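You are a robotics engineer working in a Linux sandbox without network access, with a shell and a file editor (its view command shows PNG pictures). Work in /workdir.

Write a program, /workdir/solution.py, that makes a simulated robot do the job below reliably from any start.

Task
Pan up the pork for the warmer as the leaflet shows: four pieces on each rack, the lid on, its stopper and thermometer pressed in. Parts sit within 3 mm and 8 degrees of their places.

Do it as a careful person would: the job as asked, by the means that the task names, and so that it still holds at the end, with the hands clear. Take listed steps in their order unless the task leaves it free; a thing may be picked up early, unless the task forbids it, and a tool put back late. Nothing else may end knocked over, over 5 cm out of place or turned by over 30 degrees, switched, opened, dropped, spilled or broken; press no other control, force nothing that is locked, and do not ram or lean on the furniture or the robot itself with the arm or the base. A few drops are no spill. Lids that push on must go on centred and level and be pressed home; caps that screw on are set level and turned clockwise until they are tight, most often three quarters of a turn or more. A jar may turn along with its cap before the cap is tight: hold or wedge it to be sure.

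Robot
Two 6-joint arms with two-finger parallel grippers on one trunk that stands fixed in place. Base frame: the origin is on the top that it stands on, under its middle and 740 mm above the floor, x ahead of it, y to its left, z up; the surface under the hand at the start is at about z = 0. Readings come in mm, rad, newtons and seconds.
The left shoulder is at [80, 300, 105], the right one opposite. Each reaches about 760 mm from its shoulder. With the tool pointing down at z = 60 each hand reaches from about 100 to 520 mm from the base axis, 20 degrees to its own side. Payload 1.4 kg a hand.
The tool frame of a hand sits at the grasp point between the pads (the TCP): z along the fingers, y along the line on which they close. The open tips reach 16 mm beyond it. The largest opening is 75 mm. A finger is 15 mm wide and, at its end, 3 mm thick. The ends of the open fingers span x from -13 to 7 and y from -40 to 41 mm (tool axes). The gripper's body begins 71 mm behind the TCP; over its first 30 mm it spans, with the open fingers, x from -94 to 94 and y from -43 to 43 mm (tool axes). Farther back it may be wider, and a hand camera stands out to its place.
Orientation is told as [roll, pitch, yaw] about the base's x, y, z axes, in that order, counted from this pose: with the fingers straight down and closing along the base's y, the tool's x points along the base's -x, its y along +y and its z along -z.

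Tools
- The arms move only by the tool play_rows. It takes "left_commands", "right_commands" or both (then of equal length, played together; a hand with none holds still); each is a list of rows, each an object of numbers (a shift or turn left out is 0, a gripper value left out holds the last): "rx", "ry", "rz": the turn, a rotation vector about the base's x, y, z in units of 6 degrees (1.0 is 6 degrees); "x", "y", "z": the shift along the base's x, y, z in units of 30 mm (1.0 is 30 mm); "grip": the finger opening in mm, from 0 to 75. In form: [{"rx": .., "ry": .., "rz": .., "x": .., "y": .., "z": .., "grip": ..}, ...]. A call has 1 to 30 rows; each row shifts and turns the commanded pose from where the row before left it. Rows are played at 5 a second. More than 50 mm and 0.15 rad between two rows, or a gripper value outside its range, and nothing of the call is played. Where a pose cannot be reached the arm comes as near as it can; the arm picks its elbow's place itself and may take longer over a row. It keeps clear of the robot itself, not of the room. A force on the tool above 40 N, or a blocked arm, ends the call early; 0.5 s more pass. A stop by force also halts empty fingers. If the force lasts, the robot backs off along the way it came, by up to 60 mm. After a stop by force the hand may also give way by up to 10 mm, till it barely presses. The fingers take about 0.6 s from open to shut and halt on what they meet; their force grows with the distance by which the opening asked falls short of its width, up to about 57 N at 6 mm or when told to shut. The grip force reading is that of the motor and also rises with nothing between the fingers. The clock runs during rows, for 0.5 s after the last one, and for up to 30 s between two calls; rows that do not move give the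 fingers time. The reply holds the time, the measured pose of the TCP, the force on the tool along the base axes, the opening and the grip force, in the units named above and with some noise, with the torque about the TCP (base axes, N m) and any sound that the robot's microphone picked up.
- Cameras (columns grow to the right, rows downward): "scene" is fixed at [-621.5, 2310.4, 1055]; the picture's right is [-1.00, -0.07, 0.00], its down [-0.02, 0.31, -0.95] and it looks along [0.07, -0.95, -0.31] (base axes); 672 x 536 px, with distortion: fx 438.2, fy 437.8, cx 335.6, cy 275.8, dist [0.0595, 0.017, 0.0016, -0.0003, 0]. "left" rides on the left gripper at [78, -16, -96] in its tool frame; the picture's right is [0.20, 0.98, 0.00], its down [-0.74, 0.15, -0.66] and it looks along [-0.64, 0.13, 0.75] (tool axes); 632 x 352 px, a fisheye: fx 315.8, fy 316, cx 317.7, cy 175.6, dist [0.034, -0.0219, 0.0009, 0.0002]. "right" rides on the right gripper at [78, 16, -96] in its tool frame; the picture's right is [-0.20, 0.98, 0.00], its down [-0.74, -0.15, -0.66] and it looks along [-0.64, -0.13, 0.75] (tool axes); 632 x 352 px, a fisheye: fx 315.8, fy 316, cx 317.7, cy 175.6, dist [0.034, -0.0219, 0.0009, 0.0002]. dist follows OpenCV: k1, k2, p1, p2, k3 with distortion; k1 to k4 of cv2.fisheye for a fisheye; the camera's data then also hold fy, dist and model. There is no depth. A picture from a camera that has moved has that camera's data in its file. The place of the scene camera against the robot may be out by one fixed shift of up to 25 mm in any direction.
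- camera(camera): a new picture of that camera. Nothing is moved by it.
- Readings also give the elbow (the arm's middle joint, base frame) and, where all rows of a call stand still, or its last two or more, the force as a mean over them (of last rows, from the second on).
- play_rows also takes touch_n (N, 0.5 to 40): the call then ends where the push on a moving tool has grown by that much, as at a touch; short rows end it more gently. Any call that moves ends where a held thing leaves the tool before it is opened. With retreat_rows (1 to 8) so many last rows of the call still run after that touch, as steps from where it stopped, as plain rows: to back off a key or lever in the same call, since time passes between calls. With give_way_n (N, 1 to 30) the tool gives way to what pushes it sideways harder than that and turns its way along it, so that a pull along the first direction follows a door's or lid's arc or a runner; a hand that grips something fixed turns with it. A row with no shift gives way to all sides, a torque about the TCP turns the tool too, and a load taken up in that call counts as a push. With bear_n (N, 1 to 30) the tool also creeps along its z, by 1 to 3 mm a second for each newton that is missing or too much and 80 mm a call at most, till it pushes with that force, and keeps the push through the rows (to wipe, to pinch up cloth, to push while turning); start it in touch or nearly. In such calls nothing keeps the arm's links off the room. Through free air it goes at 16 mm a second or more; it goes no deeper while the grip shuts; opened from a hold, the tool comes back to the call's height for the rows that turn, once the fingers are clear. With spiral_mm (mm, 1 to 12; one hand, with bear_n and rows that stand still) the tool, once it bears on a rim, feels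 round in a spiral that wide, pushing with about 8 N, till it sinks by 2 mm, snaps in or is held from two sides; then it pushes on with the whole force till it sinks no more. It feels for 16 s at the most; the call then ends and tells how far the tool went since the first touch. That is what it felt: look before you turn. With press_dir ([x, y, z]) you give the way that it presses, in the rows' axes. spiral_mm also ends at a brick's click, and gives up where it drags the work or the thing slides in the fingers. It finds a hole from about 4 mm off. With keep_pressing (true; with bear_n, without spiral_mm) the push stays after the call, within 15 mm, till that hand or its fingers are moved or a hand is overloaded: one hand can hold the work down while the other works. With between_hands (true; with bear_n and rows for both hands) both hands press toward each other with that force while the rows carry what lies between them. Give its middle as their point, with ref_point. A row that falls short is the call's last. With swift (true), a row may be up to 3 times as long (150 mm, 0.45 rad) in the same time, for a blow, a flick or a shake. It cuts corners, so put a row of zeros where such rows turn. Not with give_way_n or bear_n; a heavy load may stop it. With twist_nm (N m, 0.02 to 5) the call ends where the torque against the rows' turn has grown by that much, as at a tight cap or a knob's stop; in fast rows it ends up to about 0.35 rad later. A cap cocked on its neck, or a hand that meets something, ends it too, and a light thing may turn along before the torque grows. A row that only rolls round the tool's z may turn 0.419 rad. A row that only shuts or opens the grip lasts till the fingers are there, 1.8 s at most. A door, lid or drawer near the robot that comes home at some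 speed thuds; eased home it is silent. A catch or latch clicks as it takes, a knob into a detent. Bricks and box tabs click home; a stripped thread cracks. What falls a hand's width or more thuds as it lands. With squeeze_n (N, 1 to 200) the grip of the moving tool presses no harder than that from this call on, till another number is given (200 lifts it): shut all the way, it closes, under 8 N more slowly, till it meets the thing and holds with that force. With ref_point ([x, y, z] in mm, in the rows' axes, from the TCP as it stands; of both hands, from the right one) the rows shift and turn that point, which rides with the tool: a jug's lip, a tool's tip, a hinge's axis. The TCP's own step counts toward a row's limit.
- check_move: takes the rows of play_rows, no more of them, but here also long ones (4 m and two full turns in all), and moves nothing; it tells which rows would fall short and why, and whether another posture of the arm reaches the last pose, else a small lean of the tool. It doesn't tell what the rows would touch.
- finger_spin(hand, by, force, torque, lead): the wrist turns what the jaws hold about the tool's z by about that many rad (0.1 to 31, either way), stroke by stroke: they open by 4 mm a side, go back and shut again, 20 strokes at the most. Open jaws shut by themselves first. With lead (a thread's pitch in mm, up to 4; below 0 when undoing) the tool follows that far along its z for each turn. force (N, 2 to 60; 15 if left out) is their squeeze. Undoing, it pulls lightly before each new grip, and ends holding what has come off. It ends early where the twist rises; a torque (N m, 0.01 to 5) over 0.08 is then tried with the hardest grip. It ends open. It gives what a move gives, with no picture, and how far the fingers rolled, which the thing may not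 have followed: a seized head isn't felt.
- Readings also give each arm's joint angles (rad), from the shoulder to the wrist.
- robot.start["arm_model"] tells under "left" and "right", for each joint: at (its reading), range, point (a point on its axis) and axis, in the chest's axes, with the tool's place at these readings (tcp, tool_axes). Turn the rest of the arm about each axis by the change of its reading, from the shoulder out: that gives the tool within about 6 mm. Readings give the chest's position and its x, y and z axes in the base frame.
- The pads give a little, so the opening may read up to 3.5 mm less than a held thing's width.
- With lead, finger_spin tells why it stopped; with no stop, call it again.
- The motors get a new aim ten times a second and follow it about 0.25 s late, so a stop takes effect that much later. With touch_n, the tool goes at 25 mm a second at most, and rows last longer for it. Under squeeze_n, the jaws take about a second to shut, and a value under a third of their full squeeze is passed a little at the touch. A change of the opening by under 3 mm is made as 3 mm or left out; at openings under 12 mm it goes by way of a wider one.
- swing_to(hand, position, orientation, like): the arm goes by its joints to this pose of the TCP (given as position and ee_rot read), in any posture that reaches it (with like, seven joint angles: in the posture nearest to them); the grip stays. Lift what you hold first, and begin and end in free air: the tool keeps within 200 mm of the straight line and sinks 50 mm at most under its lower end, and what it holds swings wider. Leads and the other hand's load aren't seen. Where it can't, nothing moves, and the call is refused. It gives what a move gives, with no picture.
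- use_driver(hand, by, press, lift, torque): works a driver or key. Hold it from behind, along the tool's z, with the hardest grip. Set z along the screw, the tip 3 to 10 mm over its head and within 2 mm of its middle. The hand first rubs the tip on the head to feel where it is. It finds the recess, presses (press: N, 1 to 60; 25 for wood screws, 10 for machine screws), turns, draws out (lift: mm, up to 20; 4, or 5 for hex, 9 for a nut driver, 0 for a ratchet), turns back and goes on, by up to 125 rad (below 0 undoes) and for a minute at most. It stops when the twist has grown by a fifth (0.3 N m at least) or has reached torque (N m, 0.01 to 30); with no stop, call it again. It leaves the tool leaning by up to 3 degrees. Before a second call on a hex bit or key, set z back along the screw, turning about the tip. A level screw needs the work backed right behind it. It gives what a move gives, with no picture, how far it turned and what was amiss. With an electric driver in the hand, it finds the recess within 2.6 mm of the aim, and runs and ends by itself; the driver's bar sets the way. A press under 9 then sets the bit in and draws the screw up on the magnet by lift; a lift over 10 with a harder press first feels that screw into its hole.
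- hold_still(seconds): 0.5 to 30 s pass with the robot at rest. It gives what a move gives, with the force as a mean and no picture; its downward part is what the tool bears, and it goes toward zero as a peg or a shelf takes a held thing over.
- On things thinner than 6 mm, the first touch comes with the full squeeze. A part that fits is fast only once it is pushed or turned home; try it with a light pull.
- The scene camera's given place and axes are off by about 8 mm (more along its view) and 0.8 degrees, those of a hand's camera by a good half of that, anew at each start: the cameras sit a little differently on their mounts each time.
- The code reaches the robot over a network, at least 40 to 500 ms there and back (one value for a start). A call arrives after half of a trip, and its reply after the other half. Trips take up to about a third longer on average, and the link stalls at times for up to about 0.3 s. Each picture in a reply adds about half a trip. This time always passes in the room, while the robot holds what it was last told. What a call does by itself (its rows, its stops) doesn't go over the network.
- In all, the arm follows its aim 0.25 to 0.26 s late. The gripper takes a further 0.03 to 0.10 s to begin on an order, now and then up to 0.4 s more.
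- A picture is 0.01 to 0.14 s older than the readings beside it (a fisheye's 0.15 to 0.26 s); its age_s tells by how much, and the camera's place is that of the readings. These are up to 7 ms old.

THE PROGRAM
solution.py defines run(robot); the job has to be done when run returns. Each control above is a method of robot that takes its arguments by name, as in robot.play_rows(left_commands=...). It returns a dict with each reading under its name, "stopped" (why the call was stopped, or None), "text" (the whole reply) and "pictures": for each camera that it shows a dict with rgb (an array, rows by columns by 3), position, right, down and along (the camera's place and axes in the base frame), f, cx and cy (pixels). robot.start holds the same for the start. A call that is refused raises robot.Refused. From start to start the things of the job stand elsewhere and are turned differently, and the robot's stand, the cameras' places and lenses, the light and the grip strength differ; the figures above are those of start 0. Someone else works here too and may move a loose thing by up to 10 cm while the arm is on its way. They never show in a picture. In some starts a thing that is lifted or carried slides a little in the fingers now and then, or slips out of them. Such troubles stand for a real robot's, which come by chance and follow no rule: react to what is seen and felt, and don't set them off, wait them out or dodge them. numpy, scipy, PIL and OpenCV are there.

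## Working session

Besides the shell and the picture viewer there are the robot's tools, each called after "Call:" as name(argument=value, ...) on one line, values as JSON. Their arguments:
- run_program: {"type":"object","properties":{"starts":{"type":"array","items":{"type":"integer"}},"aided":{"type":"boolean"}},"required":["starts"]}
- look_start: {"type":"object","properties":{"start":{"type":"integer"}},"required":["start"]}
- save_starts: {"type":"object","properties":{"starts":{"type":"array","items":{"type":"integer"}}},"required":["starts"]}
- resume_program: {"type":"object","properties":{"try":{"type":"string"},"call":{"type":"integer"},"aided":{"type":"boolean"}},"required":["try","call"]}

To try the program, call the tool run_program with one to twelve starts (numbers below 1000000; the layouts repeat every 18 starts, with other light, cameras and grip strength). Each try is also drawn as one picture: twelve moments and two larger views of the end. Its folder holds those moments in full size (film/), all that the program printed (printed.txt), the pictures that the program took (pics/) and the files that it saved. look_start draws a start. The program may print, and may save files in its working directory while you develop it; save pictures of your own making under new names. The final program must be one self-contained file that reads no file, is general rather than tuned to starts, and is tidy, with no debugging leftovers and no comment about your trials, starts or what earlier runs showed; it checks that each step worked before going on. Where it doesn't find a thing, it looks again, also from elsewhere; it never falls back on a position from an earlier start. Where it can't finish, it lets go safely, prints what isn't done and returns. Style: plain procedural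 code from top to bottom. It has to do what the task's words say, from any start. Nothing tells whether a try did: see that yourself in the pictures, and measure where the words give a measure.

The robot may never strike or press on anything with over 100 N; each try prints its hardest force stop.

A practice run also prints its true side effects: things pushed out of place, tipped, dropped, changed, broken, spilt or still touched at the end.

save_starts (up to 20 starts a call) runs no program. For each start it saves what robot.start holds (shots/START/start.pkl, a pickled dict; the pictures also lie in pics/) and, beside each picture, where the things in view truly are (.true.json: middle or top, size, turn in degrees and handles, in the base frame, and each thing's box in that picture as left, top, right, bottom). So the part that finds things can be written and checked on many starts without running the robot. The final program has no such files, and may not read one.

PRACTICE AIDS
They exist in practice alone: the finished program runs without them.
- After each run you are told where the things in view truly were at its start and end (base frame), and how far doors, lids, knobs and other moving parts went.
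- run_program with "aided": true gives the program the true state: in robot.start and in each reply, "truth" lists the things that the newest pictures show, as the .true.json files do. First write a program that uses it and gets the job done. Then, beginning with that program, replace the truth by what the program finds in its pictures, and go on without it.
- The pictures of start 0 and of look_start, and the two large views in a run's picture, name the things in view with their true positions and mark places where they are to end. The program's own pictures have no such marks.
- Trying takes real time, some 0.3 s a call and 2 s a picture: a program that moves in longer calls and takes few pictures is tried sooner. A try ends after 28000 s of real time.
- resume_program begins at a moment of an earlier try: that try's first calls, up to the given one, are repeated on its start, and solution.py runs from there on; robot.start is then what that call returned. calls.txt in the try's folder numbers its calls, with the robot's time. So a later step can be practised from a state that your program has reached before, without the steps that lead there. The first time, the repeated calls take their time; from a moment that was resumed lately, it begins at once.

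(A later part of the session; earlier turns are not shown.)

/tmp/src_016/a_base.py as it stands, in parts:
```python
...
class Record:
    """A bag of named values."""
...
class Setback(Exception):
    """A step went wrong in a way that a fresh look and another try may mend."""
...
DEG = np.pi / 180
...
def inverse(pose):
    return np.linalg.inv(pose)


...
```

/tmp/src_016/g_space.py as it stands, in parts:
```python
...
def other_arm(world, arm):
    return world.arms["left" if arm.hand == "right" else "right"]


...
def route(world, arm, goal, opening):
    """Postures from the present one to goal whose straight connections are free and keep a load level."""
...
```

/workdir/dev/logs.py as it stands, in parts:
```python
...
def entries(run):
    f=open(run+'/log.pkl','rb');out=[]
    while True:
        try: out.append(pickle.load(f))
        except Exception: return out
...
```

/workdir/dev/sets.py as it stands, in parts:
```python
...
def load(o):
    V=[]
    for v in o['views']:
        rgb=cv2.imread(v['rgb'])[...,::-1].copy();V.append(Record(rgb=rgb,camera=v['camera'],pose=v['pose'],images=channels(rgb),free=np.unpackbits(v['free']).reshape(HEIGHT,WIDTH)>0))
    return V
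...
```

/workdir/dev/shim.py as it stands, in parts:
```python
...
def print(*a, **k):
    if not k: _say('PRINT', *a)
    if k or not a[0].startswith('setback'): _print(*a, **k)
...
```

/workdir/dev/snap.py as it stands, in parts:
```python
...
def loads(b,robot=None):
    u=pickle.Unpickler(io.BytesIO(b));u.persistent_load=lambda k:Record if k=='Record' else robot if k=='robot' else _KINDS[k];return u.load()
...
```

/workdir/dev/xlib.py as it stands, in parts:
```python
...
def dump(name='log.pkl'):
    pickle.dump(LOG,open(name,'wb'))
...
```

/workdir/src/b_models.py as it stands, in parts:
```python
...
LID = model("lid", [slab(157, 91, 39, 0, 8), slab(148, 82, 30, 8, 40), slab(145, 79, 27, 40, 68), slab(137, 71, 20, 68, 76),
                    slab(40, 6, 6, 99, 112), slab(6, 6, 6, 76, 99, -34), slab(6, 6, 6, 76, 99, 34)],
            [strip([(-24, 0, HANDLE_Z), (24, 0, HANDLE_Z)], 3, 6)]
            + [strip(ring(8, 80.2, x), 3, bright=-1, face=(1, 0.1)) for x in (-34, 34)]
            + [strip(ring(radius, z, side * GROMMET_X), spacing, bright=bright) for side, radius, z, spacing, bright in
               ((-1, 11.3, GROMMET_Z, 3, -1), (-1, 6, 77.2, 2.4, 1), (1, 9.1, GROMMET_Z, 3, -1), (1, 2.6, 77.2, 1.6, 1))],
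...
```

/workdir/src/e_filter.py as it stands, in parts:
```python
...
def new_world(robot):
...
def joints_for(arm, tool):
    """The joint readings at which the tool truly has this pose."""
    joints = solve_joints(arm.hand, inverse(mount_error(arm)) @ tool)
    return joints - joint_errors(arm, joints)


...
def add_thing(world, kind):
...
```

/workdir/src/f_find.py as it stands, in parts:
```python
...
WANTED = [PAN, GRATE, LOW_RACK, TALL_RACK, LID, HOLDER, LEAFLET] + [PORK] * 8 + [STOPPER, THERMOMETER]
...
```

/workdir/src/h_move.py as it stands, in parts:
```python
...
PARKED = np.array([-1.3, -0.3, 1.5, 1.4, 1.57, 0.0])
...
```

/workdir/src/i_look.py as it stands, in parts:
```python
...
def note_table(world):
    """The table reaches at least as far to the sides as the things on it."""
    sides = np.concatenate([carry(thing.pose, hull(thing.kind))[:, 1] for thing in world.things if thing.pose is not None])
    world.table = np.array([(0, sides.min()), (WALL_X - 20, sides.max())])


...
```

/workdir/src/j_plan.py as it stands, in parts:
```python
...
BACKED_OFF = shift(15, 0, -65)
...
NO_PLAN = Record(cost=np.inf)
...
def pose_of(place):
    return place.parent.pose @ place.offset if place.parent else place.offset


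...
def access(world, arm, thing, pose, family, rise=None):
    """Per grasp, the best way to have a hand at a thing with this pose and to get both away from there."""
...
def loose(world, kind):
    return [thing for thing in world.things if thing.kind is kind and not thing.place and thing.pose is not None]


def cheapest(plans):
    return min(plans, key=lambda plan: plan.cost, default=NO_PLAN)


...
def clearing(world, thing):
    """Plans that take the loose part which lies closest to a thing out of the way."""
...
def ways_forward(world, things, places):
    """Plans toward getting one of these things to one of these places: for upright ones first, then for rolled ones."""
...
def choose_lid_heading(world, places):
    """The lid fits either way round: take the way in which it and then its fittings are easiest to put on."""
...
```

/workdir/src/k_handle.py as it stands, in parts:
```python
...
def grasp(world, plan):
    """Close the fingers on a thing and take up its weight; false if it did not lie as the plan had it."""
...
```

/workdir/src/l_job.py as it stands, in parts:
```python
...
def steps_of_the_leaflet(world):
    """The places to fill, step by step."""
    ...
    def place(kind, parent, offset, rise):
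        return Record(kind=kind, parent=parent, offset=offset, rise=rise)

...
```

```bash
cd /workdir; cat src/k_handle.py src/l_job.py; cat dev/shim.py
```

```text
# ------------------------------------------------------------------ taking and setting down

SET_DOWN = np.array([2.5, 2.5, 2.0, 1.5 * DEG, 1.5 * DEG, 3 * DEG])
HOPS = [(0, 0)] + [(radius * np.cos(angle), radius * np.sin(angle)) for radius, count in ((1.8, 5), (3.3, 8))
                   for angle in np.arange(count) * 6 * np.pi / count]


def goal_of(thing, place):
    """Of the poses that are right at a place, the one that heads most nearly as the thing does."""
    goals = pose_of(place) @ thing.kind.turns
    return goals[np.argmax(goals[:, :3, 0] @ thing.pose[:3, 0])]


def misfit(thing):
    """How far a thing is from its place: sideways, in height and in angle."""
    step = difference(thing.pose, goal_of(thing, thing.place))
    return np.array([length(step[:2]), abs(step[2]), length(step[3:5] if thing.kind.period == 0 else step[3:])])


def grasp(world, plan):
    """Close the fingers on a thing and take up its weight; false if it did not lie as the plan had it."""
    arm, thing, planned = plan.arm, plan.thing, plan.thing.pose
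    kind, suspicion = thing.kind, suspected_roll(thing)
    make_room(world, arm)
    travel(world, arm, joints_for(arm, planned @ plan.grasp @ BACKED_OFF), plan.opening)
    loosen(world, thing, WANDER * 2)
    look(world, arm, thing)
    if not thing.seen:
        raise Setback(f"the {kind.name} is not seen before the hand")
    change = difference(thing.pose @ plan.grasp, planned @ plan.grasp)
    if not thing.checked or length(change[:3]) > 9 or length(change[3:]) > 10 * DEG:
        return False
    slide(world, arm, thing.pose @ plan.grasp @ shift(0, 0, -30))
    slide(world, arm, thing.pose @ plan.grasp, 8, touch_n=20)
    if is_exact(kind):
        look(world, arm)
    if not thing.checked or not settle(world, arm, thing.pose @ plan.grasp, 1.2):
        raise Setback(f"the fingers did not get round the {kind.name}")
    grip(world, arm, 0, kind.squeeze)
    if not -5 < arm.opening - kind.width < 6:
        raise Setback(f"the fingers closed to {arm.opening:.0f} mm on the {kind.name}")
    if kind is PORK:
        note_pinch(arm, thing)
    if suspected_roll(thing) != suspicion:
        grip(world, arm, plan.opening)
        back_off(world, arm)
        loosen(world, thing, SET_DOWN)
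        thing.checked = False
        return False
    miss = difference(inverse(tool_pose(arm)) @ thing.pose @ plan.grasp, np.eye(4))
    thing.grip = thing.first_grip = nudge(np.eye(4), miss * [1, 0, 1, 0, 1, 0]) @ inverse(plan.grasp) @ rolled(plan.roll)
    move(world, thing, tool_pose(arm) @ thing.grip)
    if kind is PORK and not note_mottle(world, arm, thing):
        raise Setback("the pork is not seen between the fingers")
    arm.held, thing.place = thing, None
    take_weight(world, arm)
    return True


def bring(world, arm, place, opening):
    """Carry the held thing to above a place, and on if the place is seen to have moved."""
    thing = arm.held
    for _ in range(3):
        expected = pose_of(place)
        way = access(world, arm, thing, expected, Record(poses=inverse(thing.grip)[None], opening=opening, leeway=4), place.rise)
        if not is_possible(way):
            raise Setback(f"the {thing.kind.name} can't be set down as it is held")
        travel(world, arm, joints_for(arm, way.lifts[0] @ expected @ way.turns[0] @ inverse(thing.grip)))
        look(world, arm, place.parent if place.parent and place.parent.kind in (PAN, LID) else None)
        if length(pose_of(place)[:3, 3] - expected[:3, 3]) < 10:
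            return settle(world, arm, way.lifts[0] @ goal_of(thing, place) @ inverse(thing.grip), 2.5)
    raise Setback(f"the place of the {thing.kind.name} keeps moving")


def tool_over(thing, place, x, y, height):
    """The pose of the tool that holds a thing so far from its place."""
    return shift(x, y, height) @ goal_of(thing, place) @ inverse(thing.grip)


def find_hole(world, arm, place):
    """Set the tip of the held thing down at one point after another till it sinks into its hole."""
    thing, kind = arm.held, arm.held.kind
    for x, y in HOPS:
        settle(world, arm, tool_over(thing, place, x, y, kind.engages))
        step = slide(world, arm, tool_over(thing, place, x, y, 1), 5)
        if thing.pose[2, 3] - pose_of(place)[2, 3] < 14:
            return
        play(world, arm, [-step / 3] * 3)
    raise Setback(f"the {kind.name} missed its hole")


def lower(world, arm, place):
    """Lower the held thing onto a place, or press it in; at a free spot it may land wherever it touches."""
    thing, kind = arm.held, arm.held.kind
    slide(world, arm, tool_over(thing, place, 0, 0, kind.engages), 10, touch_n=20)
    look(world, arm)
    if not settle(world, arm, tool_over(thing, place, 0, 0, kind.engages)):
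        if place.parent:
            raise Setback(f"the {kind.name} meets something above its place")
    elif kind.press and place.parent:
        find_hole(world, arm, place)
        thing.snapped = press(world, arm, 1.5 * kind.press)
    else:
        slide(world, arm, tool_over(thing, place, 0, 0, 1), 5)
        settle(world, arm, tool_over(thing, place, 0, 0, 1))


def back_off(world, arm):
    """Draw the hand back from its work, as far as the arm can."""
    tool = tool_pose(arm)
    with suppress(Setback):
        slide(world, arm, tool @ shift(0, 0, -25), 10)
        slide(world, arm, tool @ BACKED_OFF)


def release(world, arm, place, opening):
    """Let go of the held thing at a place, draw back and look at it."""
    thing, arm.held = arm.held, None
    forget(world, thing, lying_like(goal_of(thing, place), thing.pose), SET_DOWN)
    thing.place, thing.lay = place if place.parent else None, thing.pose[:3, 3]
    grip(world, arm, opening)
    back_off(world, arm)
    look(world, arm, thing)


def still_holds(world, arm):
    note(world, world.robot.hold_still(seconds=0.5))
    return arm.held and -5 < arm.opening - arm.held.kind.width < 6


def set_down(world, plan, close_by):
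    """Put the held thing at its place or, if that fails, at some free spot."""
    arm, thing = plan.arm, plan.thing
    for place in chain([plan.place] * 2, islice(free_spots(world, thing), 30)):
        before = tool_pose(arm)
        try:
            if not close_by:
                bring(world, arm, place, plan.opening)
            lower(world, arm, place)
        except Setback as setback:
            print("setback:", setback)
            close_by = False
            if not still_holds(world, arm):
                raise
            if length((tool_pose(arm) - before)[:3, 3]) > 3:
                arm.failures.append(tool_pose(arm))
                with suppress(Setback):
                    slide(world, arm, shift(z=30) @ tool_pose(arm))
        else:
            return release(world, arm, place, plan.opening)
    raise Setback(f"no spot for the {thing.kind.name}")


def carry_out(world, plan):
    """Take a thing to a place; one that is nearly there is only lifted a little."""
    arm, thing = plan.arm, plan.thing
    close_by = thing.place is plan.place and np.all(misfit(thing) < (10, 8, 12 * DEG))
    if grasp(world, plan):
        thing.corrections += close_by
        if not close_by:
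            slide(world, arm, plan.lift @ tool_pose(arm), 12)
        set_down(world, plan, close_by)
        odds = roll_odds(thing)
        if plan.roll or not thing.seen:
            inspect(world, thing)
        if plan.roll:
            thing.odds = odds_after_tipping(odds, plan.roll)


def touch_down(world, arm):
    """Lower the hand until what it holds rests on something."""
    with suppress(Setback):
        while settle(world, arm, shift(z=-12) @ tool_pose(arm), 4):
            pass


def recover(world, plan):
    """Let go after a setback, draw the hand back and find the thing again."""
    arm, thing = plan.arm, plan.thing
    arm.failures.append(tool_pose(arm))
    if arm.held:
        if still_holds(world, arm):
            touch_down(world, arm)
        elif thing.kind is PORK:
            tumble(thing, 0.4)
        arm.held = None
        forget(world, thing, lying_like(shift(), thing.pose), NEAR)
    if thing.pose is not None:
        with suppress(Setback):
            grip(world, arm, plan.opening)
        if distance_to(obstacles(world), tool_pose(arm)[None, :3, 3], 30)[0] < 30:
            back_off(world, arm)
        loosen(world, thing, SET_DOWN)
        inspect(world, thing)


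def attempt(world, plan):
    try:
        carry_out(world, plan)
    except Setback as setback:
        print("setback:", setback)
        recover(world, plan)


# ------------------------------------------------------------------ the job

LID_SEAT = 55.0
SLOTS = (-104.7, -40.0, 40.0, 104.7)


def steps_of_the_leaflet(world):
    """The places to fill, step by step."""
    pan, low_rack, tall_rack, lid = (next(thing for thing in world.things if thing.kind is kind)
                                     for kind in (PAN, LOW_RACK, TALL_RACK, LID))

    def place(kind, parent, offset, rise):
        return Record(kind=kind, parent=parent, offset=offset, rise=rise)

    def slots(rack, deck, rise):
        return [place(PORK, rack, shift(x, 0, deck + 1.2) @ turn(2, np.pi / 2), rise) for x in SLOTS]

    return [[place(LOW_RACK, pan, shift(z=PAN_FLOOR), 78)], slots(low_rack, LOW_DECK, 65),
            [place(TALL_RACK, pan, shift(z=PAN_FLOOR), 78)], slots(tall_rack, TALL_DECK, 52),
            [place(LID, pan, shift(z=LID_SEAT), 50)],
            [place(STOPPER, lid, shift(-GROMMET_X, 0, GROMMET_Z - 7.9), 30)],
            [place(THERMOMETER, lid, shift(GROMMET_X, 0, GROMMET_Z - 21.5), 40)]]


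def is_off(thing):
    """Whether a placed thing should be taken again; what has snapped in is not."""
    if thing.kind.press:
        return thing.checked and not thing.snapped and (thing.corrections < 2 or misfit(thing)[1] > 2)
    allowed = np.array([thing.kind.accuracy, 3.0, 5 * DEG]) * (1.2 ** thing.corrections if thing.corrections < 4 else 3)
    return thing.checked and np.any(misfit(thing) > allowed)


def advance(world, things, places):
    """Take one step toward getting one of these things to one of these places; false if there is none."""
    plan = next((plan for plan in ways_forward(world, things, places) if np.isfinite(plan.cost)), NO_PLAN)
    unchecked = [thing for thing in things if not thing.checked]
    if plan is NO_PLAN and unchecked:
        inspect(world, unchecked[0])
        return True
    if plan is NO_PLAN:
        plan = cheapest(plan for thing in things for plan in clearing(world, thing))
    if plan is NO_PLAN:
        return False
    if plan.thing.checked:
        attempt(world, plan)
    else:
        inspect(world, plan.thing)
    return True


def fill(world, places):
    """Put a thing at each place, inspect them all and correct those that are off."""
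    kind, parent = places[0].kind, places[0].parent
    for _ in range(12 + 16 * len(places)):
        placed = [thing for thing in world.things if thing.place in places]
        empty = [place for place in places if place not in [thing.place for thing in placed]]
        off, unchecked = [thing for thing in placed if is_off(thing)], [thing for thing in placed if not thing.checked]
        try:
            if parent.pose is None or (empty and not loose(world, kind)):
                find_missing(world, tour(world, 0.1))
            elif off or empty:
                if not advance(world, *((off[:1], [off[0].place]) if off else (loose(world, kind), empty))):
                    return False
            elif unchecked:
                inspect(world, unchecked[0])
            else:
                return True
        except Setback as setback:
            print("setback:", setback)
    return False


def assemble(world):
    """Follow the leaflet; gives the steps that are not done."""
    world.steps = steps = steps_of_the_leaflet(world)
    for number, places in enumerate(steps):
        if places[0].kind is LID:
            choose_lid_heading(world, [step[0] for step in steps[number:]])
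        if not fill(world, places):
            return steps[number:]
        if places[0].kind in (TALL_RACK, LID):
            for thing in world.things:
                thing.covered = thing.place is not None and thing.place not in places
    lid_place = steps[-1][0].parent.place
    steps[-1][0].parent.checked = False
    return [] if fill(world, [lid_place]) else [[lid_place]]


def run(robot):
    world = new_world(robot)
    survey(world)
    for places in assemble(world):
        print(f"not done: {places[0].kind.name} on the {places[0].parent.kind.name}")
    for arm in world.arms.values():
        with suppress(Setback):
            make_room(world, arm)


# ---- development shim
import pickle as _pk, time as _tm, io as _io, os as _os, traceback as _tb
_RESUME = None
_MODE = None
_CAP = 1500
_KINDS = {k.name: k for k in WANTED}
_NAME = {'pan': 'small roaster pan', 'low rack': 'low pan rack', 'tall rack': 'tall pan rack', 'lid': 'domed pan lid', 'grate': 'cooling grate', 'pork': 'pork piece', 'stopper': 'vent stopper', 'thermometer': 'pan thermometer', 'leaflet': 'leaflet'}
class _P(_pk.Pickler):
    def persistent_id(s, o):
        if o is Record: return 'Record'
        if isinstance(o, _Proxy): return 'robot'
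        if isinstance(o, Record) and hasattr(o, 'slabs'): return o.name
def _dumps(w):
    b = _io.BytesIO(); _P(b).dump(w); return b.getvalue()
def _loads(b, robot=None):
    u = _pk.Unpickler(_io.BytesIO(b)); u.persistent_load = lambda k: Record if k == 'Record' else robot if k == 'robot' else _KINDS[k]; return u.load()
_D = Record(world=None, robot=None, out=None, clock=0)
def _say(*a):
    if _D.out: print(f'[{_D.robot.n} {_D.clock:.0f}s]', *a, file=_D.out, flush=True)
class _Proxy:
    def __init__(s, robot):
        s._r = robot; s.start = robot.start; s.Refused = robot.Refused; s.n = 0; s.truth = []; s.all = []
        s.f = open('log.pkl', 'wb'); s._put('start', {}, robot.start)
    def _put(s, name, args, r):
        d = {k: v for k, v in r.items() if k != 'pictures'}
        d['pictures'] = {h: {k: v for k, v in p.items() if k != 'rgb'} for h, p in r.get('pictures', {}).items()}
        if name == 'camera' and _D.world is not None and hasattr(_D.world, 'table'): d['world'] = _dumps(_D.world)
        if name == 'camera': s.truth = r.get('truth', []); s.all = s.truth + s.all
        _D.clock = r.get('clock', _D.clock); s.last = d
        _pk.dump((s.n, name, args, d), s.f); s.f.flush()
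    def __getattr__(s, name):
        def call(**k):
            s.n += 1
            if _D.clock > _CAP: _say('CAP'); _print('dev cap'); raise SystemExit
            try: r = getattr(s._r, name)(**k)
            except s.Refused as e:
                _say('REFUSED', name, e); raise
            s._put(name, k, r)
            if r.get('stopped') or 'out of reach' in r.get('text', '') or 'heard' in r.get('text', ''): _say('  TEXT', r.get('stopped'), '|', [l for l in r['text'].split('\n') if not l.startswith(('left_', 'right_', 'chest', 'clock', 'left joints', 'right joints', 'stopped'))], [r[h + '_wrist_force'] for h in SIDE if h + '_commands' in k])
            return r
        return call
def _true(w, t, pool=None):
    c = middle(t.kind, w.gauge @ t.pose)
    us = [u for u in (pool or _D.robot.truth) if u['name'] == _NAME.get(t.kind.name)]
    return min(us, key=lambda u: length(c - u['centre'])) if us else None
def _err(w, t, pool=None):
    u = _true(w, t, pool)
    if u is None: return 'no truth'
    p = w.gauge @ t.pose; e = middle(t.kind, p) - u['centre']; dy = ((heading(p) / DEG - u['yaw'] + 90) % 180 - 90) * (t.kind.period > 0)
    return f"err {(turn(2, -heading(p))[:3, :3] @ e).round(1)} yaw {dy:.1f} tilt {np.arccos(min(p[2, 2], 1)) / DEG:.0f}/{u['tilt']}"
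def _true_misfit(w, t):
    u, v = _true(w, t), _true(w, t.place.parent, _D.robot.all)
    if u is None or v is None: return ''
    y = heading(w.gauge @ t.place.parent.pose); y += ((v['yaw'] * DEG - y + np.pi / 2) % np.pi - np.pi / 2) * (abs((v['yaw'] * DEG - y + np.pi / 2) % np.pi - np.pi / 2) > .7 * DEG)
    rel = turn(2, -y)[:3, :3] @ (np.array(u['centre']) - v['centre'])
    return f"TRUE off {(rel[:2] - t.place.offset[:2, 3]).round(1)} z {u['foot_top_z']} yaw {(u['yaw'] - (y + heading(t.place.offset)) / DEG + 90) % 180 - 90:.0f} tilt {u['tilt']}"
def _wrap(name):
    def deco(f):
        g = globals()[name]; globals()[name] = lambda *a, **k: f(g, *a, **k)
    return deco
@_wrap('new_world')
def _(g, robot):
    _D.world = g(robot); _D.world.gauge = np.eye(4)
    if _RESUME:
        f = open(_RESUME[0] + '/log.pkl', 'rb')
        while True:
            n, name, a, d = _pk.load(f)
            if n > _RESUME[1]: break
            if 'world' in d: b = d['world']
            if n == _RESUME[1]: break
        _D.world = _loads(b, robot)
        if 'left_position' in robot.start: note(_D.world, robot.start)
    return _D.world
@_wrap('steps_of_the_leaflet')
def _(g, w):
    new = g(w)
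    if hasattr(w, 'steps'):
        for a, b in zip(sum(w.steps, []), sum(new, [])): vars(a).update(vars(b))
    else: w.steps = new
    return w.steps
@_wrap('survey')
def _(g, w):
    if _RESUME: return
    g(w); A, B = [], []
    for t in w.things:
        if t.pose is not None and t.kind in (PAN, GRATE, LOW_RACK, TALL_RACK, LID) and _true(w, t, _D.robot.all): A.append(t.pose[:2, 3]); B.append(_true(w, t, _D.robot.all)['centre'][:2])
    if len(A) > 2:
        A = np.array(A); B = np.array(B); a = A - A.mean(0); b = B - B.mean(0)
        w.gauge = shift(*B.mean(0)) @ turn(2, np.arctan2((a[:, 0] * b[:, 1] - a[:, 1] * b[:, 0]).sum(), (a * b).sum())) @ shift(*-A.mean(0))
    _say('SURVEY cpu %.0f' % _tm.process_time(), [t.kind.name for t in missing(w)])
    for t in w.things:
        if t.pose is not None: _say('   ', t.kind.name, t.pose[:3, 3].round(), round(heading(t.pose) / DEG), _err(w, t, _D.robot.all))
@_wrap('attempt')
def _(g, w, p):
    T = p.thing.pose @ p.grasp; u = _true(w, p.thing, _D.robot.all)
    _say('PLAN', p.arm.hand, p.thing.kind.name, w.things.index(p.thing), p.thing.pose[:3, 3].round(), '->', pose_of(p.place)[:3, 3].round(), ('TIP%+d' % (p.roll / DEG) if p.roll else '' if p.place.parent else 'RELAY'), 'cost %.1f lean %.0f tilt %.0f' % (p.cost, np.arccos(-T[2, 2]) / DEG, np.arcsin(T[2, 1]) / DEG), 'true', u and u['tilt'], 'cpu %.0f' % _tm.process_time())
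    return g(w, p)
@_wrap('clearing')
def _(g, w, t):
    r = g(w, t); _say('CLEARING', t.kind.name, len(r)); return r
@_wrap('note_pinch')
def _(g, arm, t):
    b = roll_odds(t); g(arm, t); _say('  PINCH', arm.opening, (100 * b).round().astype(int), (100 * roll_odds(t)).round().astype(int))
_fits = []
@_wrap('examine')
def _(g, w, v, t, *a):
    f = g(w, v, t, *a); _fits.append((t, f)); return f
@_wrap('refit_grip')
def _(g, w, v, t):
    before = t.grip; r = g(w, v, t); d = difference(t.grip, before); _say('  held', r, d[:3].round(1), (d[3:] / DEG).round(1), _err(w, t)); return r
@_wrap('track_grip')
def _(g, v, t):
    r = g(v, t); d = difference(t.grip @ inverse(t.first_grip), np.eye(4)); _say('  track', r, d[[0, 2]].round(1), round(d[4] / DEG), _err(_D.world, t)); return r
@_wrap('note_mottle')
def _(g, w, arm, t):
    r = g(w, arm, t); _say('  mottle', r, len(t.marks), _err(w, t)); return r
@_wrap('press')
def _(g, w, arm, *a):
    t = arm.held; p = t.pose; n = _D.robot.n; r = g(w, arm, *a); _say('PRESS', r, 'calls', _D.robot.n - n, 'from z %.1f' % p[2, 3], 'moved', (t.pose - p)[:3, 3].round(1)); return r
@_wrap('follow')
def _(g, w, v, t):
    b = t.pose; r = g(w, v, t); _say('  FOLLOW', t.kind.name, w.things.index(t), r, (t.pose - b)[:3, 3].round(1), _err(w, t)); return r
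@_wrap('look')
def _(g, w, arm, wanted=None):
    _fits.clear(); v = g(w, arm, wanted)
    _say('  look', ' '.join(f"{t.kind.name[:3]}{'' if f.good else '!'}:{f.share:.1f}/{f.score:.2f}/{f.surprise:.0f}" for t, f in _fits if f.share > .15), '|', wanted and f'{wanted.kind.name} {wanted.seen} {_err(w, wanted)}')
    return v
@_wrap('settle')
def _(g, w, arm, tool, *a):
    e0 = difference(tool_pose(arm), tool); n = _D.robot.n; r = g(w, arm, tool, *a); e = difference(tool_pose(arm), tool)
    _say('  settle', _D.robot.n - n, '' if r else 'BLOCKED', e0[:3].round(1), e[:3].round(1), '%.1f deg' % (length(e[3:]) / DEG), _D.robot.last.get(arm.hand + '_wrist_force')); return r
@_wrap('grip')
def _(g, w, arm, *a):
    g(w, arm, *a); _say('  grip', a, arm.opening, _D.robot.last[arm.hand + '_grip_force'])
@_wrap('release')
def _(g, w, arm, *a):
    t = arm.held; g(w, arm, *a)
    if t.place: _say('PLACED', t.kind.name, (misfit(t) / [1, 1, DEG]).round(1), _true_misfit(w, t))
@_wrap('inspect')
def _(g, w, t):
    b = _err(w, t, _D.robot.all[:0]); g(w, t)
    if t.pose is not None: _say('INSPECT', t.kind.name, w.things.index(t), b, '=>', _err(w, t), *(((misfit(t) / [1, 1, DEG]).round(1), _true_misfit(w, t)) if t.place else ()))
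@_wrap('measure_pork')
def _(g, w, v, t):
    r = g(w, v, t); _say('  MEASURE', (inverse(t.pose) @ v.camera)[:3, 3].round(), (100 * roll_odds(t)).round().astype(int)); return r
@_wrap('assemble')
def _(g, w):
    if _MODE in ('lid', 'hop'):
        w.steps = steps_of_the_leaflet(w)
        choose_lid_heading(w, [s[0] for s in steps_of_the_leaflet(w)[4:]])
        for places in steps_of_the_leaflet(w)[4:]:
            if not fill(w, places): break
        return []
    return g(w)
@_wrap('find_hole')
def _(g, w, arm, place):
    t = arm.held; n = _D.robot.n
    def state(tag):
        take_view(w, arm); u = _true(w, t)
        return f"{tag} h {t.pose[2, 3] - pose_of(place)[2, 3]:.1f} xy {(t.pose - pose_of(place))[:2, 3].round(1)} F {_D.robot.last.get(arm.hand + '_wrist_force')} true {u and (u['foot_top_z'][0] - round(pose_of(place)[2, 3]), u['tilt'])} @{_D.robot.n}"
    if _MODE == 'hop' and not t.corrections:
        for i, r in enumerate((4, 3, 2, 1) if t.kind is THERMOMETER else (4.5, 2.5)):
            a = w.random.uniform(0, 6.3); x, y = r * np.cos(a), r * np.sin(a)
            settle(w, arm, tool_over(t, place, x, y, t.kind.engages)); s0 = state('above')
            step = slide(w, arm, tool_over(t, place, x, y, 1), 5); s1 = state('down')
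            more = np.array([0, 0, -8., 0, 0, 0]); play(w, arm, [more / 2, more / 2, more * 0]); s2 = state('more')
            play(w, arm, [-(step + more) / 3] * 3)
            _say('HOP', t.kind.name, r, 'lean %.0f' % (np.arccos(-tool_pose(arm)[2, 2]) / DEG), '|', s0, '|', s1, '|', s2); look(w, arm)
    n = _D.robot.n; g(w, arm, place); _say('HOLE', t.kind.name, 'calls', _D.robot.n - n, 'h %.1f' % (t.pose[2, 3] - pose_of(place)[2, 3]))
@_wrap('recover')
def _(g, *a):
    _say('RECOVER', _tb.format_exc().strip().split('\n')[-1]); return g(*a)
@_wrap('best_twin')
def _(g, v, k, p, h):
    r = g(v, k, p, h)
    if _D.world and hasattr(_D.world, 'table') and not np.allclose(r[0], np.eye(4)): _say('  TWIN', k.name, r[0][:2, 3], round(r[1].score, 2))
    return r
_print = print
def print(*a, **k):
    if not k: _say('PRINT', *a)
    if k or not a[0].startswith('setback'): _print(*a, **k)
_run = run
def run(robot):
    np.set_printoptions(precision=2, suppress=True, linewidth=200)
    t = _tm.time(); _D.robot = _Proxy(robot); _D.out = open('dev.txt', 'w')
    try: _run(_D.robot)
    except SystemExit: pass
    except BaseException: _say(_tb.format_exc()); raise
    _say('END real %.0f s, cpu %.0f s' % (_tm.time() - t, _tm.process_time()))
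```

```bash
cd /workdir; cat dev/k1.py; cat dev/snap.py; cat dev/a1.py; cat dev/ed.py; ls runs | tail -50; ls /tmp/*.npy /tmp/*.pkl
```

```text
# planning only, on true layouts
from t1 import *
import json,traceback
def layout(s):
    d=pickle.load(open(f'shots/{s}/start.pkl','rb'));w=new_world(Record(start=d));T=json.load(open(f'shots/{s}/pics/000_scene.true.json'))['things']
    if os.path.exists(f'runs/006_start{s}'):
        T2=truth(f'runs/006_start{s}')
        if len(T2)>=len(T): T=T2
    for k in WANTED:
        t=add_thing(w,k)
        if k is HOLDER:
            if os.path.exists(f'/tmp/holder{s}.npy'): t.pose=np.load(f'/tmp/holder{s}.npy')
            continue
        u=[u for u in T if u['name']==NAME[k.name]]
        if not u: print('no',k.name);continue
        u=u[0];T.remove(u);h=(k.slabs[:,2]+k.slabs[:,5]).max()/2
        t.pose=shift(*u['centre'][:2],u['centre'][2]-h if k.name in SMALL else 0)@turn(2,u['yaw']*DEG)
    for a in w.arms.values(): a.joints=PARKED.copy()
    note_table(w)
    return w
def lean(T): return round(np.arccos(-T[2,2])/DEG)
def go(w,a,q,op):
    p=route(w,a,q,op);a.joints=q;return len(p)-2
def simulate(s):
    w=layout(s);t0=time.time();out=[]
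    w.steps=steps_of_the_leaflet(w)
    for t in w.things: t.checked=True
    for places in w.steps:
        if places[0].kind is LID: choose_lid_heading(w,[s[0] for s in w.steps[4:]])
        k=places[0].kind
        for _ in range(14):
            todo=[p for p in places if not any(t.place is p for t in w.things)]
            if not todo: break
            things=[t for t in w.things if t.kind is k and t.place is None and t.pose is not None]
            if not things: break
            try:
                p=next_plan(w,things,todo)
                if p is None: raise Setback('no plan')
                a=p.arm;t=p.thing;o=other_arm(w,a);go(w,o,PARKED,75);T=t.pose@p.grasp
                v1=go(w,a,joints_for(a,T@BACKED_OFF),p.opening);a.held=t;t.grip=inverse(p.grasp);a.joints=joints_for(a,p.lift@T);a.opening=t.kind.width
                g=access(w,a,t,pose_of(p.place),Record(poses=p.grasp[None],opening=p.opening),p.place.rise);P=pose_of(p.place)@g.turns[0];T2=P@p.grasp
                v2=go(w,a,joints_for(a,g.lifts[0]@T2),0);a.held=None;t.pose=P;a.joints=joints_for(a,T2@BACKED_OFF);a.opening=p.opening
                if p.place.parent: t.place=p.place
                out.append(f"{t.kind.name[:2]}{'' if p.place.parent else '*'}{a.hand[0].upper()}{lean(T)}/{round(np.arcsin(p.grasp[2,1])/DEG)}({p.cost:.1f}){'v'*v1}{'w'*v2}")
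            except Setback as e:
                out.append(f'FAIL {k.name}: {e} {a.held is not None} {a.joints}')
                for a in w.arms.values(): a.held=None;a.joints=PARKED.copy()
                things[0].place=todo[0];things[0].pose=pose_of(todo[0])
    print(s,round(time.time()-t0),' '.join(out),flush=True)
if __name__=='__main__':
    for s in sys.argv[1:]: simulate(s)
from lib import *
import io
_KINDS={k.name:k for k in WANTED}
NAME={'pan':'small roaster pan','low rack':'low pan rack','tall rack':'tall pan rack','lid':'domed pan lid','grate':'cooling grate','pork':'pork piece','stopper':'vent stopper','thermometer':'pan thermometer','leaflet':'leaflet'}
def loads(b,robot=None):
    u=pickle.Unpickler(io.BytesIO(b));u.persistent_load=lambda k:Record if k=='Record' else robot if k=='robot' else _KINDS[k];return u.load()
_R={}
def snaps(run):
    if run not in _R:
        L=[e for e in entries('/workdir/runs/'+run) if e[1]=='camera' and e[2]['camera']!='scene'];files=pics('/workdir/runs/'+run)
        files=files[len(files)-len(L):]
        _R[run]={n:(a['camera'],d,f) for (n,_,a,d),f in zip(L,files) if 'world' in d}
    return _R[run]
def snap(run,n):
    """world as it was before the picture of call n, its arm, the picture and the truth"""
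    h,d,f=snaps(run)[n];rgb=cv2.imread(f)[...,::-1].copy()
    w=loads(d['world'],Record(camera=lambda camera:{'pictures':{camera:{'rgb':rgb}}}));return w,w.arms[h],rgb,d.get('truth',[])
def one(w,kind): return [t for t in w.things if t.kind is kind][0]
def true_of(w,t,T):
    us=[u for u in T if u['name']==NAME.get(t.kind.name)];c=middle(t.kind,w.gauge@t.pose)
    return min(us,key=lambda u:length(c-u['centre'])) if us else None
def label(im,s): cv2.putText(im,str(s),(5,im.shape[0]-8),0,.7,(0,255,255),2);return im
if __name__=='__main__':
    import sys
    kinds=[_KINDS[k.replace('_',' ')] for k in sys.argv[1].split(',')];ims=[]
    for a in sys.argv[2:]:
        if 'start' in a: run=a;continue
        w,arm,rgb,T=snap(run,int(a));v=look(w,arm);aim(w,v);sets=[]
        for t in w.things:
            if t.kind in kinds and t.pose is not None:
                f=fit(v,t.kind,t.pose,np.diag([.3,.3,.3,.002,.002,.002])**2,blinds(w,t))
                if hasattr(f,'edges'): sets.append((f.edges,f.found))
        ims.append(label(show(rgb,sets,v.camera,1.5),a))
    grid(ims,2)
from snap import *
import sys
np.set_printoptions(legacy='1.25',precision=2,suppress=True,linewidth=200)
def why(w,arm,thing,pose,family,rise=None):
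    kind=thing.kind;around=obstacles(w,thing)+[(mount(other_arm(w,arm).hand),PARKED_ARM)]
    names=['table','wall','post','mountL','mountR']+[t.kind.name for t in w.things if t is not thing and t.pose is not None]+['parked']
    tools=pose@kind.turns[:,None]@family.poses;out=[]
    for T in tools.reshape(-1,4,4):
        S=T@stroke(shift(),difference(BACKED_OFF,shift()));J=joints_for(arm,S);room=joint_room(J).min()
        if room<-.0: continue
        g=[clearance(arm,J,[s],family.opening).min() for s in around];i=np.argmin(g)
        Jl=joints_for(arm,shift(z=rise or 45)@T)
        out.append((round(min(g),1),names[i],round(room,2),int(np.minimum(J-JOINT_LOW,JOINT_HIGH-J).min(0).argmin()),'lift',round(float(joint_room(Jl)),2),'z',T[:3,2].round(2)))
    return sorted(out,key=lambda o:-min(o[0]/100,o[2]))
if __name__=='__main__':
    run=sys.argv[1];w,arm,rgb,T=snap(run,int(sys.argv[2]));t=w.things[int(sys.argv[3])];print(t.kind.name,t.pose[:3,3],heading(t.pose)/DEG)
    pl=[p for s in w.steps for p in s if p.kind is t.kind and not any(o.place is p for o in w.things)]
    for a in w.arms.values():
      for f in t.kind.families:
        print(a.hand,'take',np.isfinite(access(w,a,t,t.pose,f).costs).sum(),why(w,a,t,t.pose,f)[:3])
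        for p in pl[:1]: print(a.hand,'give',np.isfinite(access(w,a,t,pose_of(p),f,p.rise).costs).sum(),why(w,a,t,pose_of(p),f,p.rise)[:3])
def sub(f,*pairs):
    f=f if '/' in f else '/workdir/src/'+f
    s=open(f).read()
    for a,b in pairs:
        assert s.count(a)==1,(f,a,s.count(a))
        s=s.replace(a,b)
    open(f,'w').write(s)
def between(f,a,b,new):
    f=f if '/' in f else '/workdir/src/'+f
    s=open(f).read();i=s.index(a);j=s.index(b,i) if b else len(s)
    open(f,'w').write(s[:i]+new+s[j:])
009_start8
010_start0
010_start1
010_start10
010_start13
010_start15
010_start16
010_start3
010_start4
010_start5
010_start7
011_start0
012_start0
013_start0
014_start18
014_start22
014_start29
014_start31
015_start19
015_start20
015_start21
015_start23
015_start24
015_start25
015_start26
015_start27
015_start28
015_start30
015_start32
015_start34
016_start36
016_start37
016_start40
016_start41
016_start42
016_start43
016_start44
016_start45
016_start46
016_start48
016_start49
016_start52
017_start22
017_start37
017_start39
017_start43
017_start44
017_start45
017_start48
017_start53
/tmp/cal0.pkl
/tmp/cal1.pkl
/tmp/cal12.pkl
/tmp/cal14.pkl
/tmp/cal16.pkl
/tmp/cal17.pkl
/tmp/cal2.pkl
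/tmp/cal3.pkl
/tmp/cal5.pkl
/tmp/cal6.pkl
/tmp/cal7.pkl
/tmp/cal9.pkl
/tmp/cls.pkl
/tmp/ends.pkl
/tmp/holder0.npy
/tmp/holder1.npy
/tmp/holder12.npy
/tmp/holder14.npy
/tmp/holder16.npy
/tmp/holder17.npy
/tmp/holder2.npy
/tmp/holder3.npy
/tmp/holder5.npy
/tmp/holder6.npy
/tmp/holder7.npy
/tmp/holder9.npy
/tmp/pork.npy
/tmp/porkcropsa.pkl
/tmp/porkcropsb.pkl
/tmp/prep_006_start0.pkl
/tmp/prep_006_start1.pkl
/tmp/prep_006_start12.pkl
/tmp/prep_006_start14.pkl
/tmp/prep_006_start16.pkl
/tmp/prep_006_start17.pkl
/tmp/prep_006_start2.pkl
/tmp/prep_006_start3.pkl
/tmp/prep_006_start5.pkl
/tmp/prep_006_start6.pkl
/tmp/prep_006_start7.pkl
/tmp/prep_006_start9.pkl
/tmp/prep_007_start15.pkl
/tmp/prep_008_start13.pkl
/tmp/prep_008_start4.pkl
/tmp/tops.pkl
/tmp/views.pkl
/tmp/views2.pkl
/tmp/world0.pkl
/tmp/world007_start15.pkl
/tmp/world008_start13.pkl
/tmp/world009_start0.pkl
/tmp/world009_start1.pkl
/tmp/world009_start10.pkl
/tmp/world009_start11.pkl
/tmp/world009_start13.pkl
/tmp/world009_start14.pkl
/tmp/world009_start15.pkl
/tmp/world009_start2.pkl
/tmp/world009_start3.pkl
/tmp/world009_start4.pkl
/tmp/world009_start5.pkl
/tmp/world009_start8.pkl
/tmp/world1.pkl
/tmp/world12.pkl
/tmp/world14.pkl
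/tmp/world16.pkl
/tmp/world17.pkl
/tmp/world2.pkl
/tmp/world3.pkl
/tmp/world5.pkl
/tmp/world6.pkl
/tmp/world7.pkl
/tmp/world9.pkl
```

```bash
cd /workdir; cat dev/lib.py; cat dev/t1.py; for s in 44 43 39 22; do echo == $s; grep -E "PLAN|PRINT|CLEARING|SURVEY|END" runs/017_start$s/dev.txt | cut -c1-200| head -20; done
```

```text
import glob as _g
for _f in sorted(_g.glob('/workdir/src/[a-y]_*.py')): exec(compile(open(_f).read(),_f,'exec'))
from logs import *
def show(rgb,sets,camera,sc=2,gamma=.6):
    im=cv2.resize((255*(rgb[...,::-1]/255)**gamma).astype(np.uint8),None,fx=sc,fy=sc,interpolation=cv2.INTER_CUBIC)
    for P,good in sets:
        for u,g in zip(project(carry(inverse(camera),P[:,:3])),np.broadcast_to(good,len(P))):
            cv2.circle(im,tuple(np.round(((u+.5)*sc-.5)*8).astype(int).tolist()),8,(0,255,0) if g>.4 else (255,0,255),-1,cv2.LINE_AA,3)
    return im
def grey(rgb): return cv2.GaussianBlur(np.log(rgb.astype(np.float32).mean(2)+12),(0,0),.7)
def bundle(items,build,G,sig,iters=(2.,1.5,1.,.8,.7),prior=None,verbose=True):
    """items: records with view,pose,spread,key; refine shape parameters G with a free pose per item"""
    keys=[k for k in G if sig.get(k,sig.get('*'))];G=dict(G);G0=dict(G);S=np.array([sig.get(k,sig.get('*')) for k in keys])
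    for it in items: it.pose0=it.pose.copy()
    for width in iters:
        H=np.diag(1/S**2.);g=-np.array([G[k]-G0[k] for k in keys])/S**2.;back=[];sc=[];cache={}
        for it in items:
            if it.key not in cache:
                E0=build(G,it.key);D=[]
                for k in keys:
                    E=build({**G,k:G[k]+1e-3},it.key);D.append((E[:,:3]-E0[:,:3])/1e-3 if len(E)==len(E0) else E0[:,:3]*0)
                cache[it.key]=E0,np.array(D)
            E0,D=cache[it.key];E=edges_of(Record(edges=E0,bodies=[]),it.pose,it.view.camera);seen=in_sight(it.view,E,getattr(it,'screens',()))
            if seen.sum()<12: continue
            st,J=profiles(it.view,E[seen],it.pose[:3,3],np.ceil(3*width));off,wt=peaks(st)
            b=wt*np.exp(-.5*(off/width)**2);tot=b.sum(1);tr=tot/(tot+.15);y=(b*off).sum(1)/(tot+1e-9);it.edges=E[seen];it.found=b.max(1);it.seen=seen;sc.append(it.found.mean())
            K=np.einsum('kni,ni->nk',D[:,seen]@it.pose[:3,:3].T,J[:,:3]);F=np.linalg.inv(it.spread)
            A=np.linalg.inv(F+J.T@(J*tr[:,None]));B=J.T@(K*tr[:,None]);a=J.T@(tr*y)-F@difference(it.pose,it.pose0)
            H+=K.T@(K*tr[:,None])-B.T@A@B;g+=K.T@(tr*y)-B.T@A@a;back.append((it,A,B,a))
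        d=np.linalg.solve(H,g)*1.3
        for k,v in zip(keys,d): G[k]+=v
        for it,A,B,a in back: it.pose=nudge(it.pose,A@(a*1.3-B@d))
        if verbose: print(width,np.mean(sc).round(3),end='; ')
    print({k:round(float(G[k]),2) for k in G});return G
# offline survey test on logged runs
from lib import *
import lib,sys,time
NAME={'pan':'small roaster pan','low rack':'low pan rack','tall rack':'tall pan rack','lid':'domed pan lid','grate':'cooling grate','pork':'pork piece','stopper':'vent stopper','thermometer':'pan thermometer','leaflet':'leaflet'}
def replay(run,upto=42):
    L=entries(run);S={v['n']:v for v in shots(run)}
    rob=Record(start=L[0][3]);w=new_world(rob);V=[]
    for n,name,a,d in L[1:]:
        if len(V)==20: break
        if 'left_position' in d: note(w,d)
        if n in S:
            rob.camera=lambda camera:{'pictures':{camera:{'rgb':S[n]['rgb']}}};arm=w.arms[S[n]['hand']];v=take_view(w,arm);v.n=n;v.rgb=S[n]['rgb'];V.append(v)
            if arm.opening>70: f=find_camera_mount(arm,v);v.mount=(round(f.score,2),round(f.surprise))
    return w,V
def gauge(w,T):
    A=[];B=[]
    for t in w.things:
        if t.pose is not None and t.kind in(PAN,GRATE,LOW_RACK,TALL_RACK,LID): A.append(t.pose[:2,3]);B.append([u for u in T if u['name']==NAME[t.kind.name]][0]['centre'][:2])
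    A=np.array(A);B=np.array(B);a=A-A.mean(0);b=B-B.mean(0);th=np.arctan2((a[:,0]*b[:,1]-a[:,1]*b[:,0]).sum(),(a*b).sum());return shift(*B.mean(0))@turn(2,th)@shift(*-A.mean(0))
ERR=[]
def compare(w,T,verbose=True):
    G=gauge(w,T);out=''
    for t in w.things:
        if t.pose is None: out+=f' MISSING {t.kind.name} |';continue
        if t.kind is HOLDER: continue
        p=G@t.pose;c=middle(t.kind,p);us=[u for u in T if u['name']==NAME[t.kind.name]]
        if not us: out+=f' notruth {t.kind.name} {c} |';continue
        u=min(us,key=lambda u:length(c-u['centre']));e=turn(2,-heading(p))[:3,:3]@(c-u['centre']);dy=((heading(p)/DEG-u['yaw']+90)%180-90)*(t.kind.period>0)
        dt=np.arccos(min(p[2,2],1))/DEG-u['tilt']
        if t.kind is PORK and u['tilt']<3: ERR.append([*e,dy,dt])
        bad=np.abs(e).max()>(3 if t.kind is not LEAFLET else 10) or abs(dy)>4 or 6<abs(dt)<60
        if bad or verbose: out+=f" {t.kind.name[:4]} {e.round(1)} {dy:.1f} t{u['tilt']}/{u['tilt']+dt:.0f} |"
    return out
def surveyed(run):
    w,V=replay(run);tours=[V,[]];lib.tour=lambda w,stray=0:tours.pop(0);survey(w);return w,V,truth(run)
if __name__=='__main__':
  for s in sys.argv[1:]:
    run='runs/'+s if 'start' in s else f'runs/006_start{s}';t0=time.process_time();w,V,T=surveyed(run)
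    print(s,round(time.process_time()-t0),compare(w,T,len(sys.argv)==2),flush=True)
    pickle.dump((w.arms,w.things,w.spread),open(f'/tmp/world{s}.pkl','wb'))
  print('pork rms',np.sqrt(np.mean(np.square(ERR),0)))
== 44
[42 78s] SURVEY cpu 50 []
[44 115s] CLEARING lid 0
[45 123s] END real 778 s, cpu 202 s
== 43
[42 74s] SURVEY cpu 48 []
[44 110s] CLEARING lid 0
[45 120s] END real 446 s, cpu 71 s
== 39
[42 77s] SURVEY cpu 51 []
[44 113s] CLEARING lid 0
[45 122s] END real 1044 s, cpu 463 s
== 22
[42 89s] SURVEY cpu 53 []
[44 126s] CLEARING lid 10
[46 140s] CLEARING lid 10
[46 140s] PLAN left stopper 15 [605.  24.   2.] -> [104. -96.   0.] RELAY cost 6.4 lean 38 tilt 0 true 0 cpu 181
[71 197s] CLEARING lid 10
[75 211s] CLEARING lid 10
[75 211s] PLAN right pork 9 [385.  23.  18.] -> [98. 79.  0.] RELAY cost 4.2 lean 10 tilt 0 true 0 cpu 194
[99 267s] CLEARING lid 10
[102 283s] CLEARING lid 10
[102 283s] PLAN left tall rack 3 [430. 590.   0.] -> [165. 580.   0.] RELAY cost 3.4 lean 24 tilt 0 true 0 cpu 208
[127 333s] CLEARING lid 0
[128 342s] END real 1133 s, cpu 214 s
```

```bash
cd /workdir; cat > dev/lay.py <<'E'
# surveyed worlds of all layouts
from snap import *
import glob,os
W={}
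for run in sorted(os.path.basename(r) for r in glob.glob('/workdir/runs/01[4-7]_start*')):
    s=int(run.split('start')[1])
    try:
        for e in entries('/workdir/runs/'+run):
            if 'world' in e[3]: w=loads(e[3]['world']);break
    except Exception as x: print(run,x);continue
    if any(t.pose is None for t in w.things): print('missing',run);continue
    W[s]=({h:(a.errors,a.camera) for h,a in w.arms.items()},[(t.kind.name,t.pose) for t in w.things])
import lib
class U(pickle.Unpickler):
    def find_class(s,m,n): return Record if n=='Record' else super().find_class(m,n)
arms,things,_=U(open('/tmp/world007_start15.pkl','rb')).load()
W[15]=({h:(a.errors,a.camera) for h,a in arms.items()},[(t.kind.name,t.pose) for t in things])
pickle.dump(W,open('/workdir/dev/lay.pkl','wb'));print(sorted(W),sorted({s%18 for s in W}))
E
OMP_NUM_THREADS=1 python3 dev/lay.py
cat > dev/k1.py <<'E'
# planning only, on surveyed layouts
from snap import *
import lib,time,sys
W=pickle.load(open('/workdir/dev/lay.pkl','rb'))
START=pickle.load(open('/workdir/shots/0/start.pkl','rb'))
def layout(s):
    w=new_world(Record(start=START));A,T=W[s]
    for h,a in w.arms.items(): a.errors,a.camera=A[h];a.joints=PARKED.copy()
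    for name,pose in T: add_thing(w,_K[name]).pose=pose
    note_table(w);w.steps=steps_of_the_leaflet(w)
    for t in w.things: t.checked=True
    return w
_K={k.name:k for k in WANTED}
def lean(T): return round(np.arccos(-T[2,2])/DEG)
def go(w,a,q,op):
    p=route(w,a,q,op);a.joints=q;return len(p)-2
def do(w,p):
    a=p.arm;t=p.thing;o=other_arm(w,a);go(w,o,PARKED,75);T=t.pose@p.grasp
    v1=go(w,a,joints_for(a,T@BACKED_OFF),p.opening);a.held=t;t.grip=inverse(p.grasp);a.joints=joints_for(a,p.lift@T);a.opening=t.kind.width
    g=access(w,a,t,pose_of(p.place),Record(poses=p.grasp[None],opening=p.opening,leeway=4),p.place.rise);P=pose_of(p.place)@g.turns[0];T2=P@p.grasp
    v2=go(w,a,joints_for(a,g.lifts[0]@T2),0);a.held=None;t.pose=P;a.joints=joints_for(a,T2@BACKED_OFF);a.opening=p.opening
    if p.place.parent: t.place=p.place
    return f"{t.kind.name[:2]}{'' if p.place.parent else '*'}{a.hand[0].upper()}{lean(T)}/{round(np.arcsin(p.grasp[2,1])/DEG)}({p.cost:.1f}){'v'*v1}{'w'*v2}"
def simulate(s,first=0,upto=7,quiet=False):
    w=layout(s);t0=time.time();out=[]
    for number,places in enumerate(w.steps[:upto]):
        k=places[0].kind;t1=time.time()
        if number<first:
            for p in places: t=loose(w,k)[0];t.place=p;t.pose=pose_of(p)
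            continue
        if k is LID: choose_lid_heading(w,[s[0] for s in w.steps[4:]])
        for _ in range(14):
            todo=[p for p in places if not any(t.place is p for t in w.things)]
            if not todo: break
            things=loose(w,k)
            try:
                p=next((p for p in ways_forward(w,things,todo) if np.isfinite(p.cost)),NO_PLAN)
                if p is NO_PLAN: p=cheapest(p for t in things for p in clearing(w,t));out.append('CLEAR')
                if p is NO_PLAN: raise Setback('no plan')
                out.append(do(w,p))
            except Setback as e:
                out.append(f'FAIL {k.name}: {e}')
                for a in w.arms.values(): a.held=None;a.joints=PARKED.copy()
                things[0].place=todo[0];things[0].pose=pose_of(todo[0])
        if time.time()-t1>15: out.append(f'[{time.time()-t1:.0f}s]')
    if not quiet: print(s,s%18,round(time.time()-t0),' '.join(out),flush=True)
    return w
if __name__=='__main__':
    for s in sys.argv[2:]: simulate(int(s),int(sys.argv[1]))
E
(OMP_NUM_THREADS=1 timeout 500 python3 dev/k1.py 4 44 22 48 > /tmp/a.txt &  OMP_NUM_THREADS=1 timeout 500 python3 dev/k1.py 4 43 39 53 > /tmp/b.txt; wait); cat /tmp/a.txt /tmp/b.txt
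```

```text
[15, 18, 19, 20, 21, 22, 23, 24, 25, 26, 27, 28, 29, 30, 31, 32, 34, 36, 37, 39, 40, 41, 42, 43, 44, 45, 46, 48, 49, 52, 53] [0, 1, 2, 3, 4, 5, 6, 7, 8, 9, 10, 11, 12, 13, 14, 15, 16, 17]
44 8 173 liL39/28(2.5)w [160s] st*R33/0(6.3)w stL16/0(1.3)vww thR36/0(1.9)w
22 4 113 liL28/28(0.8)w [112s] stL38/0(2.6)v thR39/0(1.9)w
48 12 18 liL35/-35(1.0)w [17s] stL33/0(3.8) thR39/0(1.8)w
43 7 24 FAIL lid: no free way for the left arm [22s] stR37/0(2.8)w thL45/0(2.5)w
```

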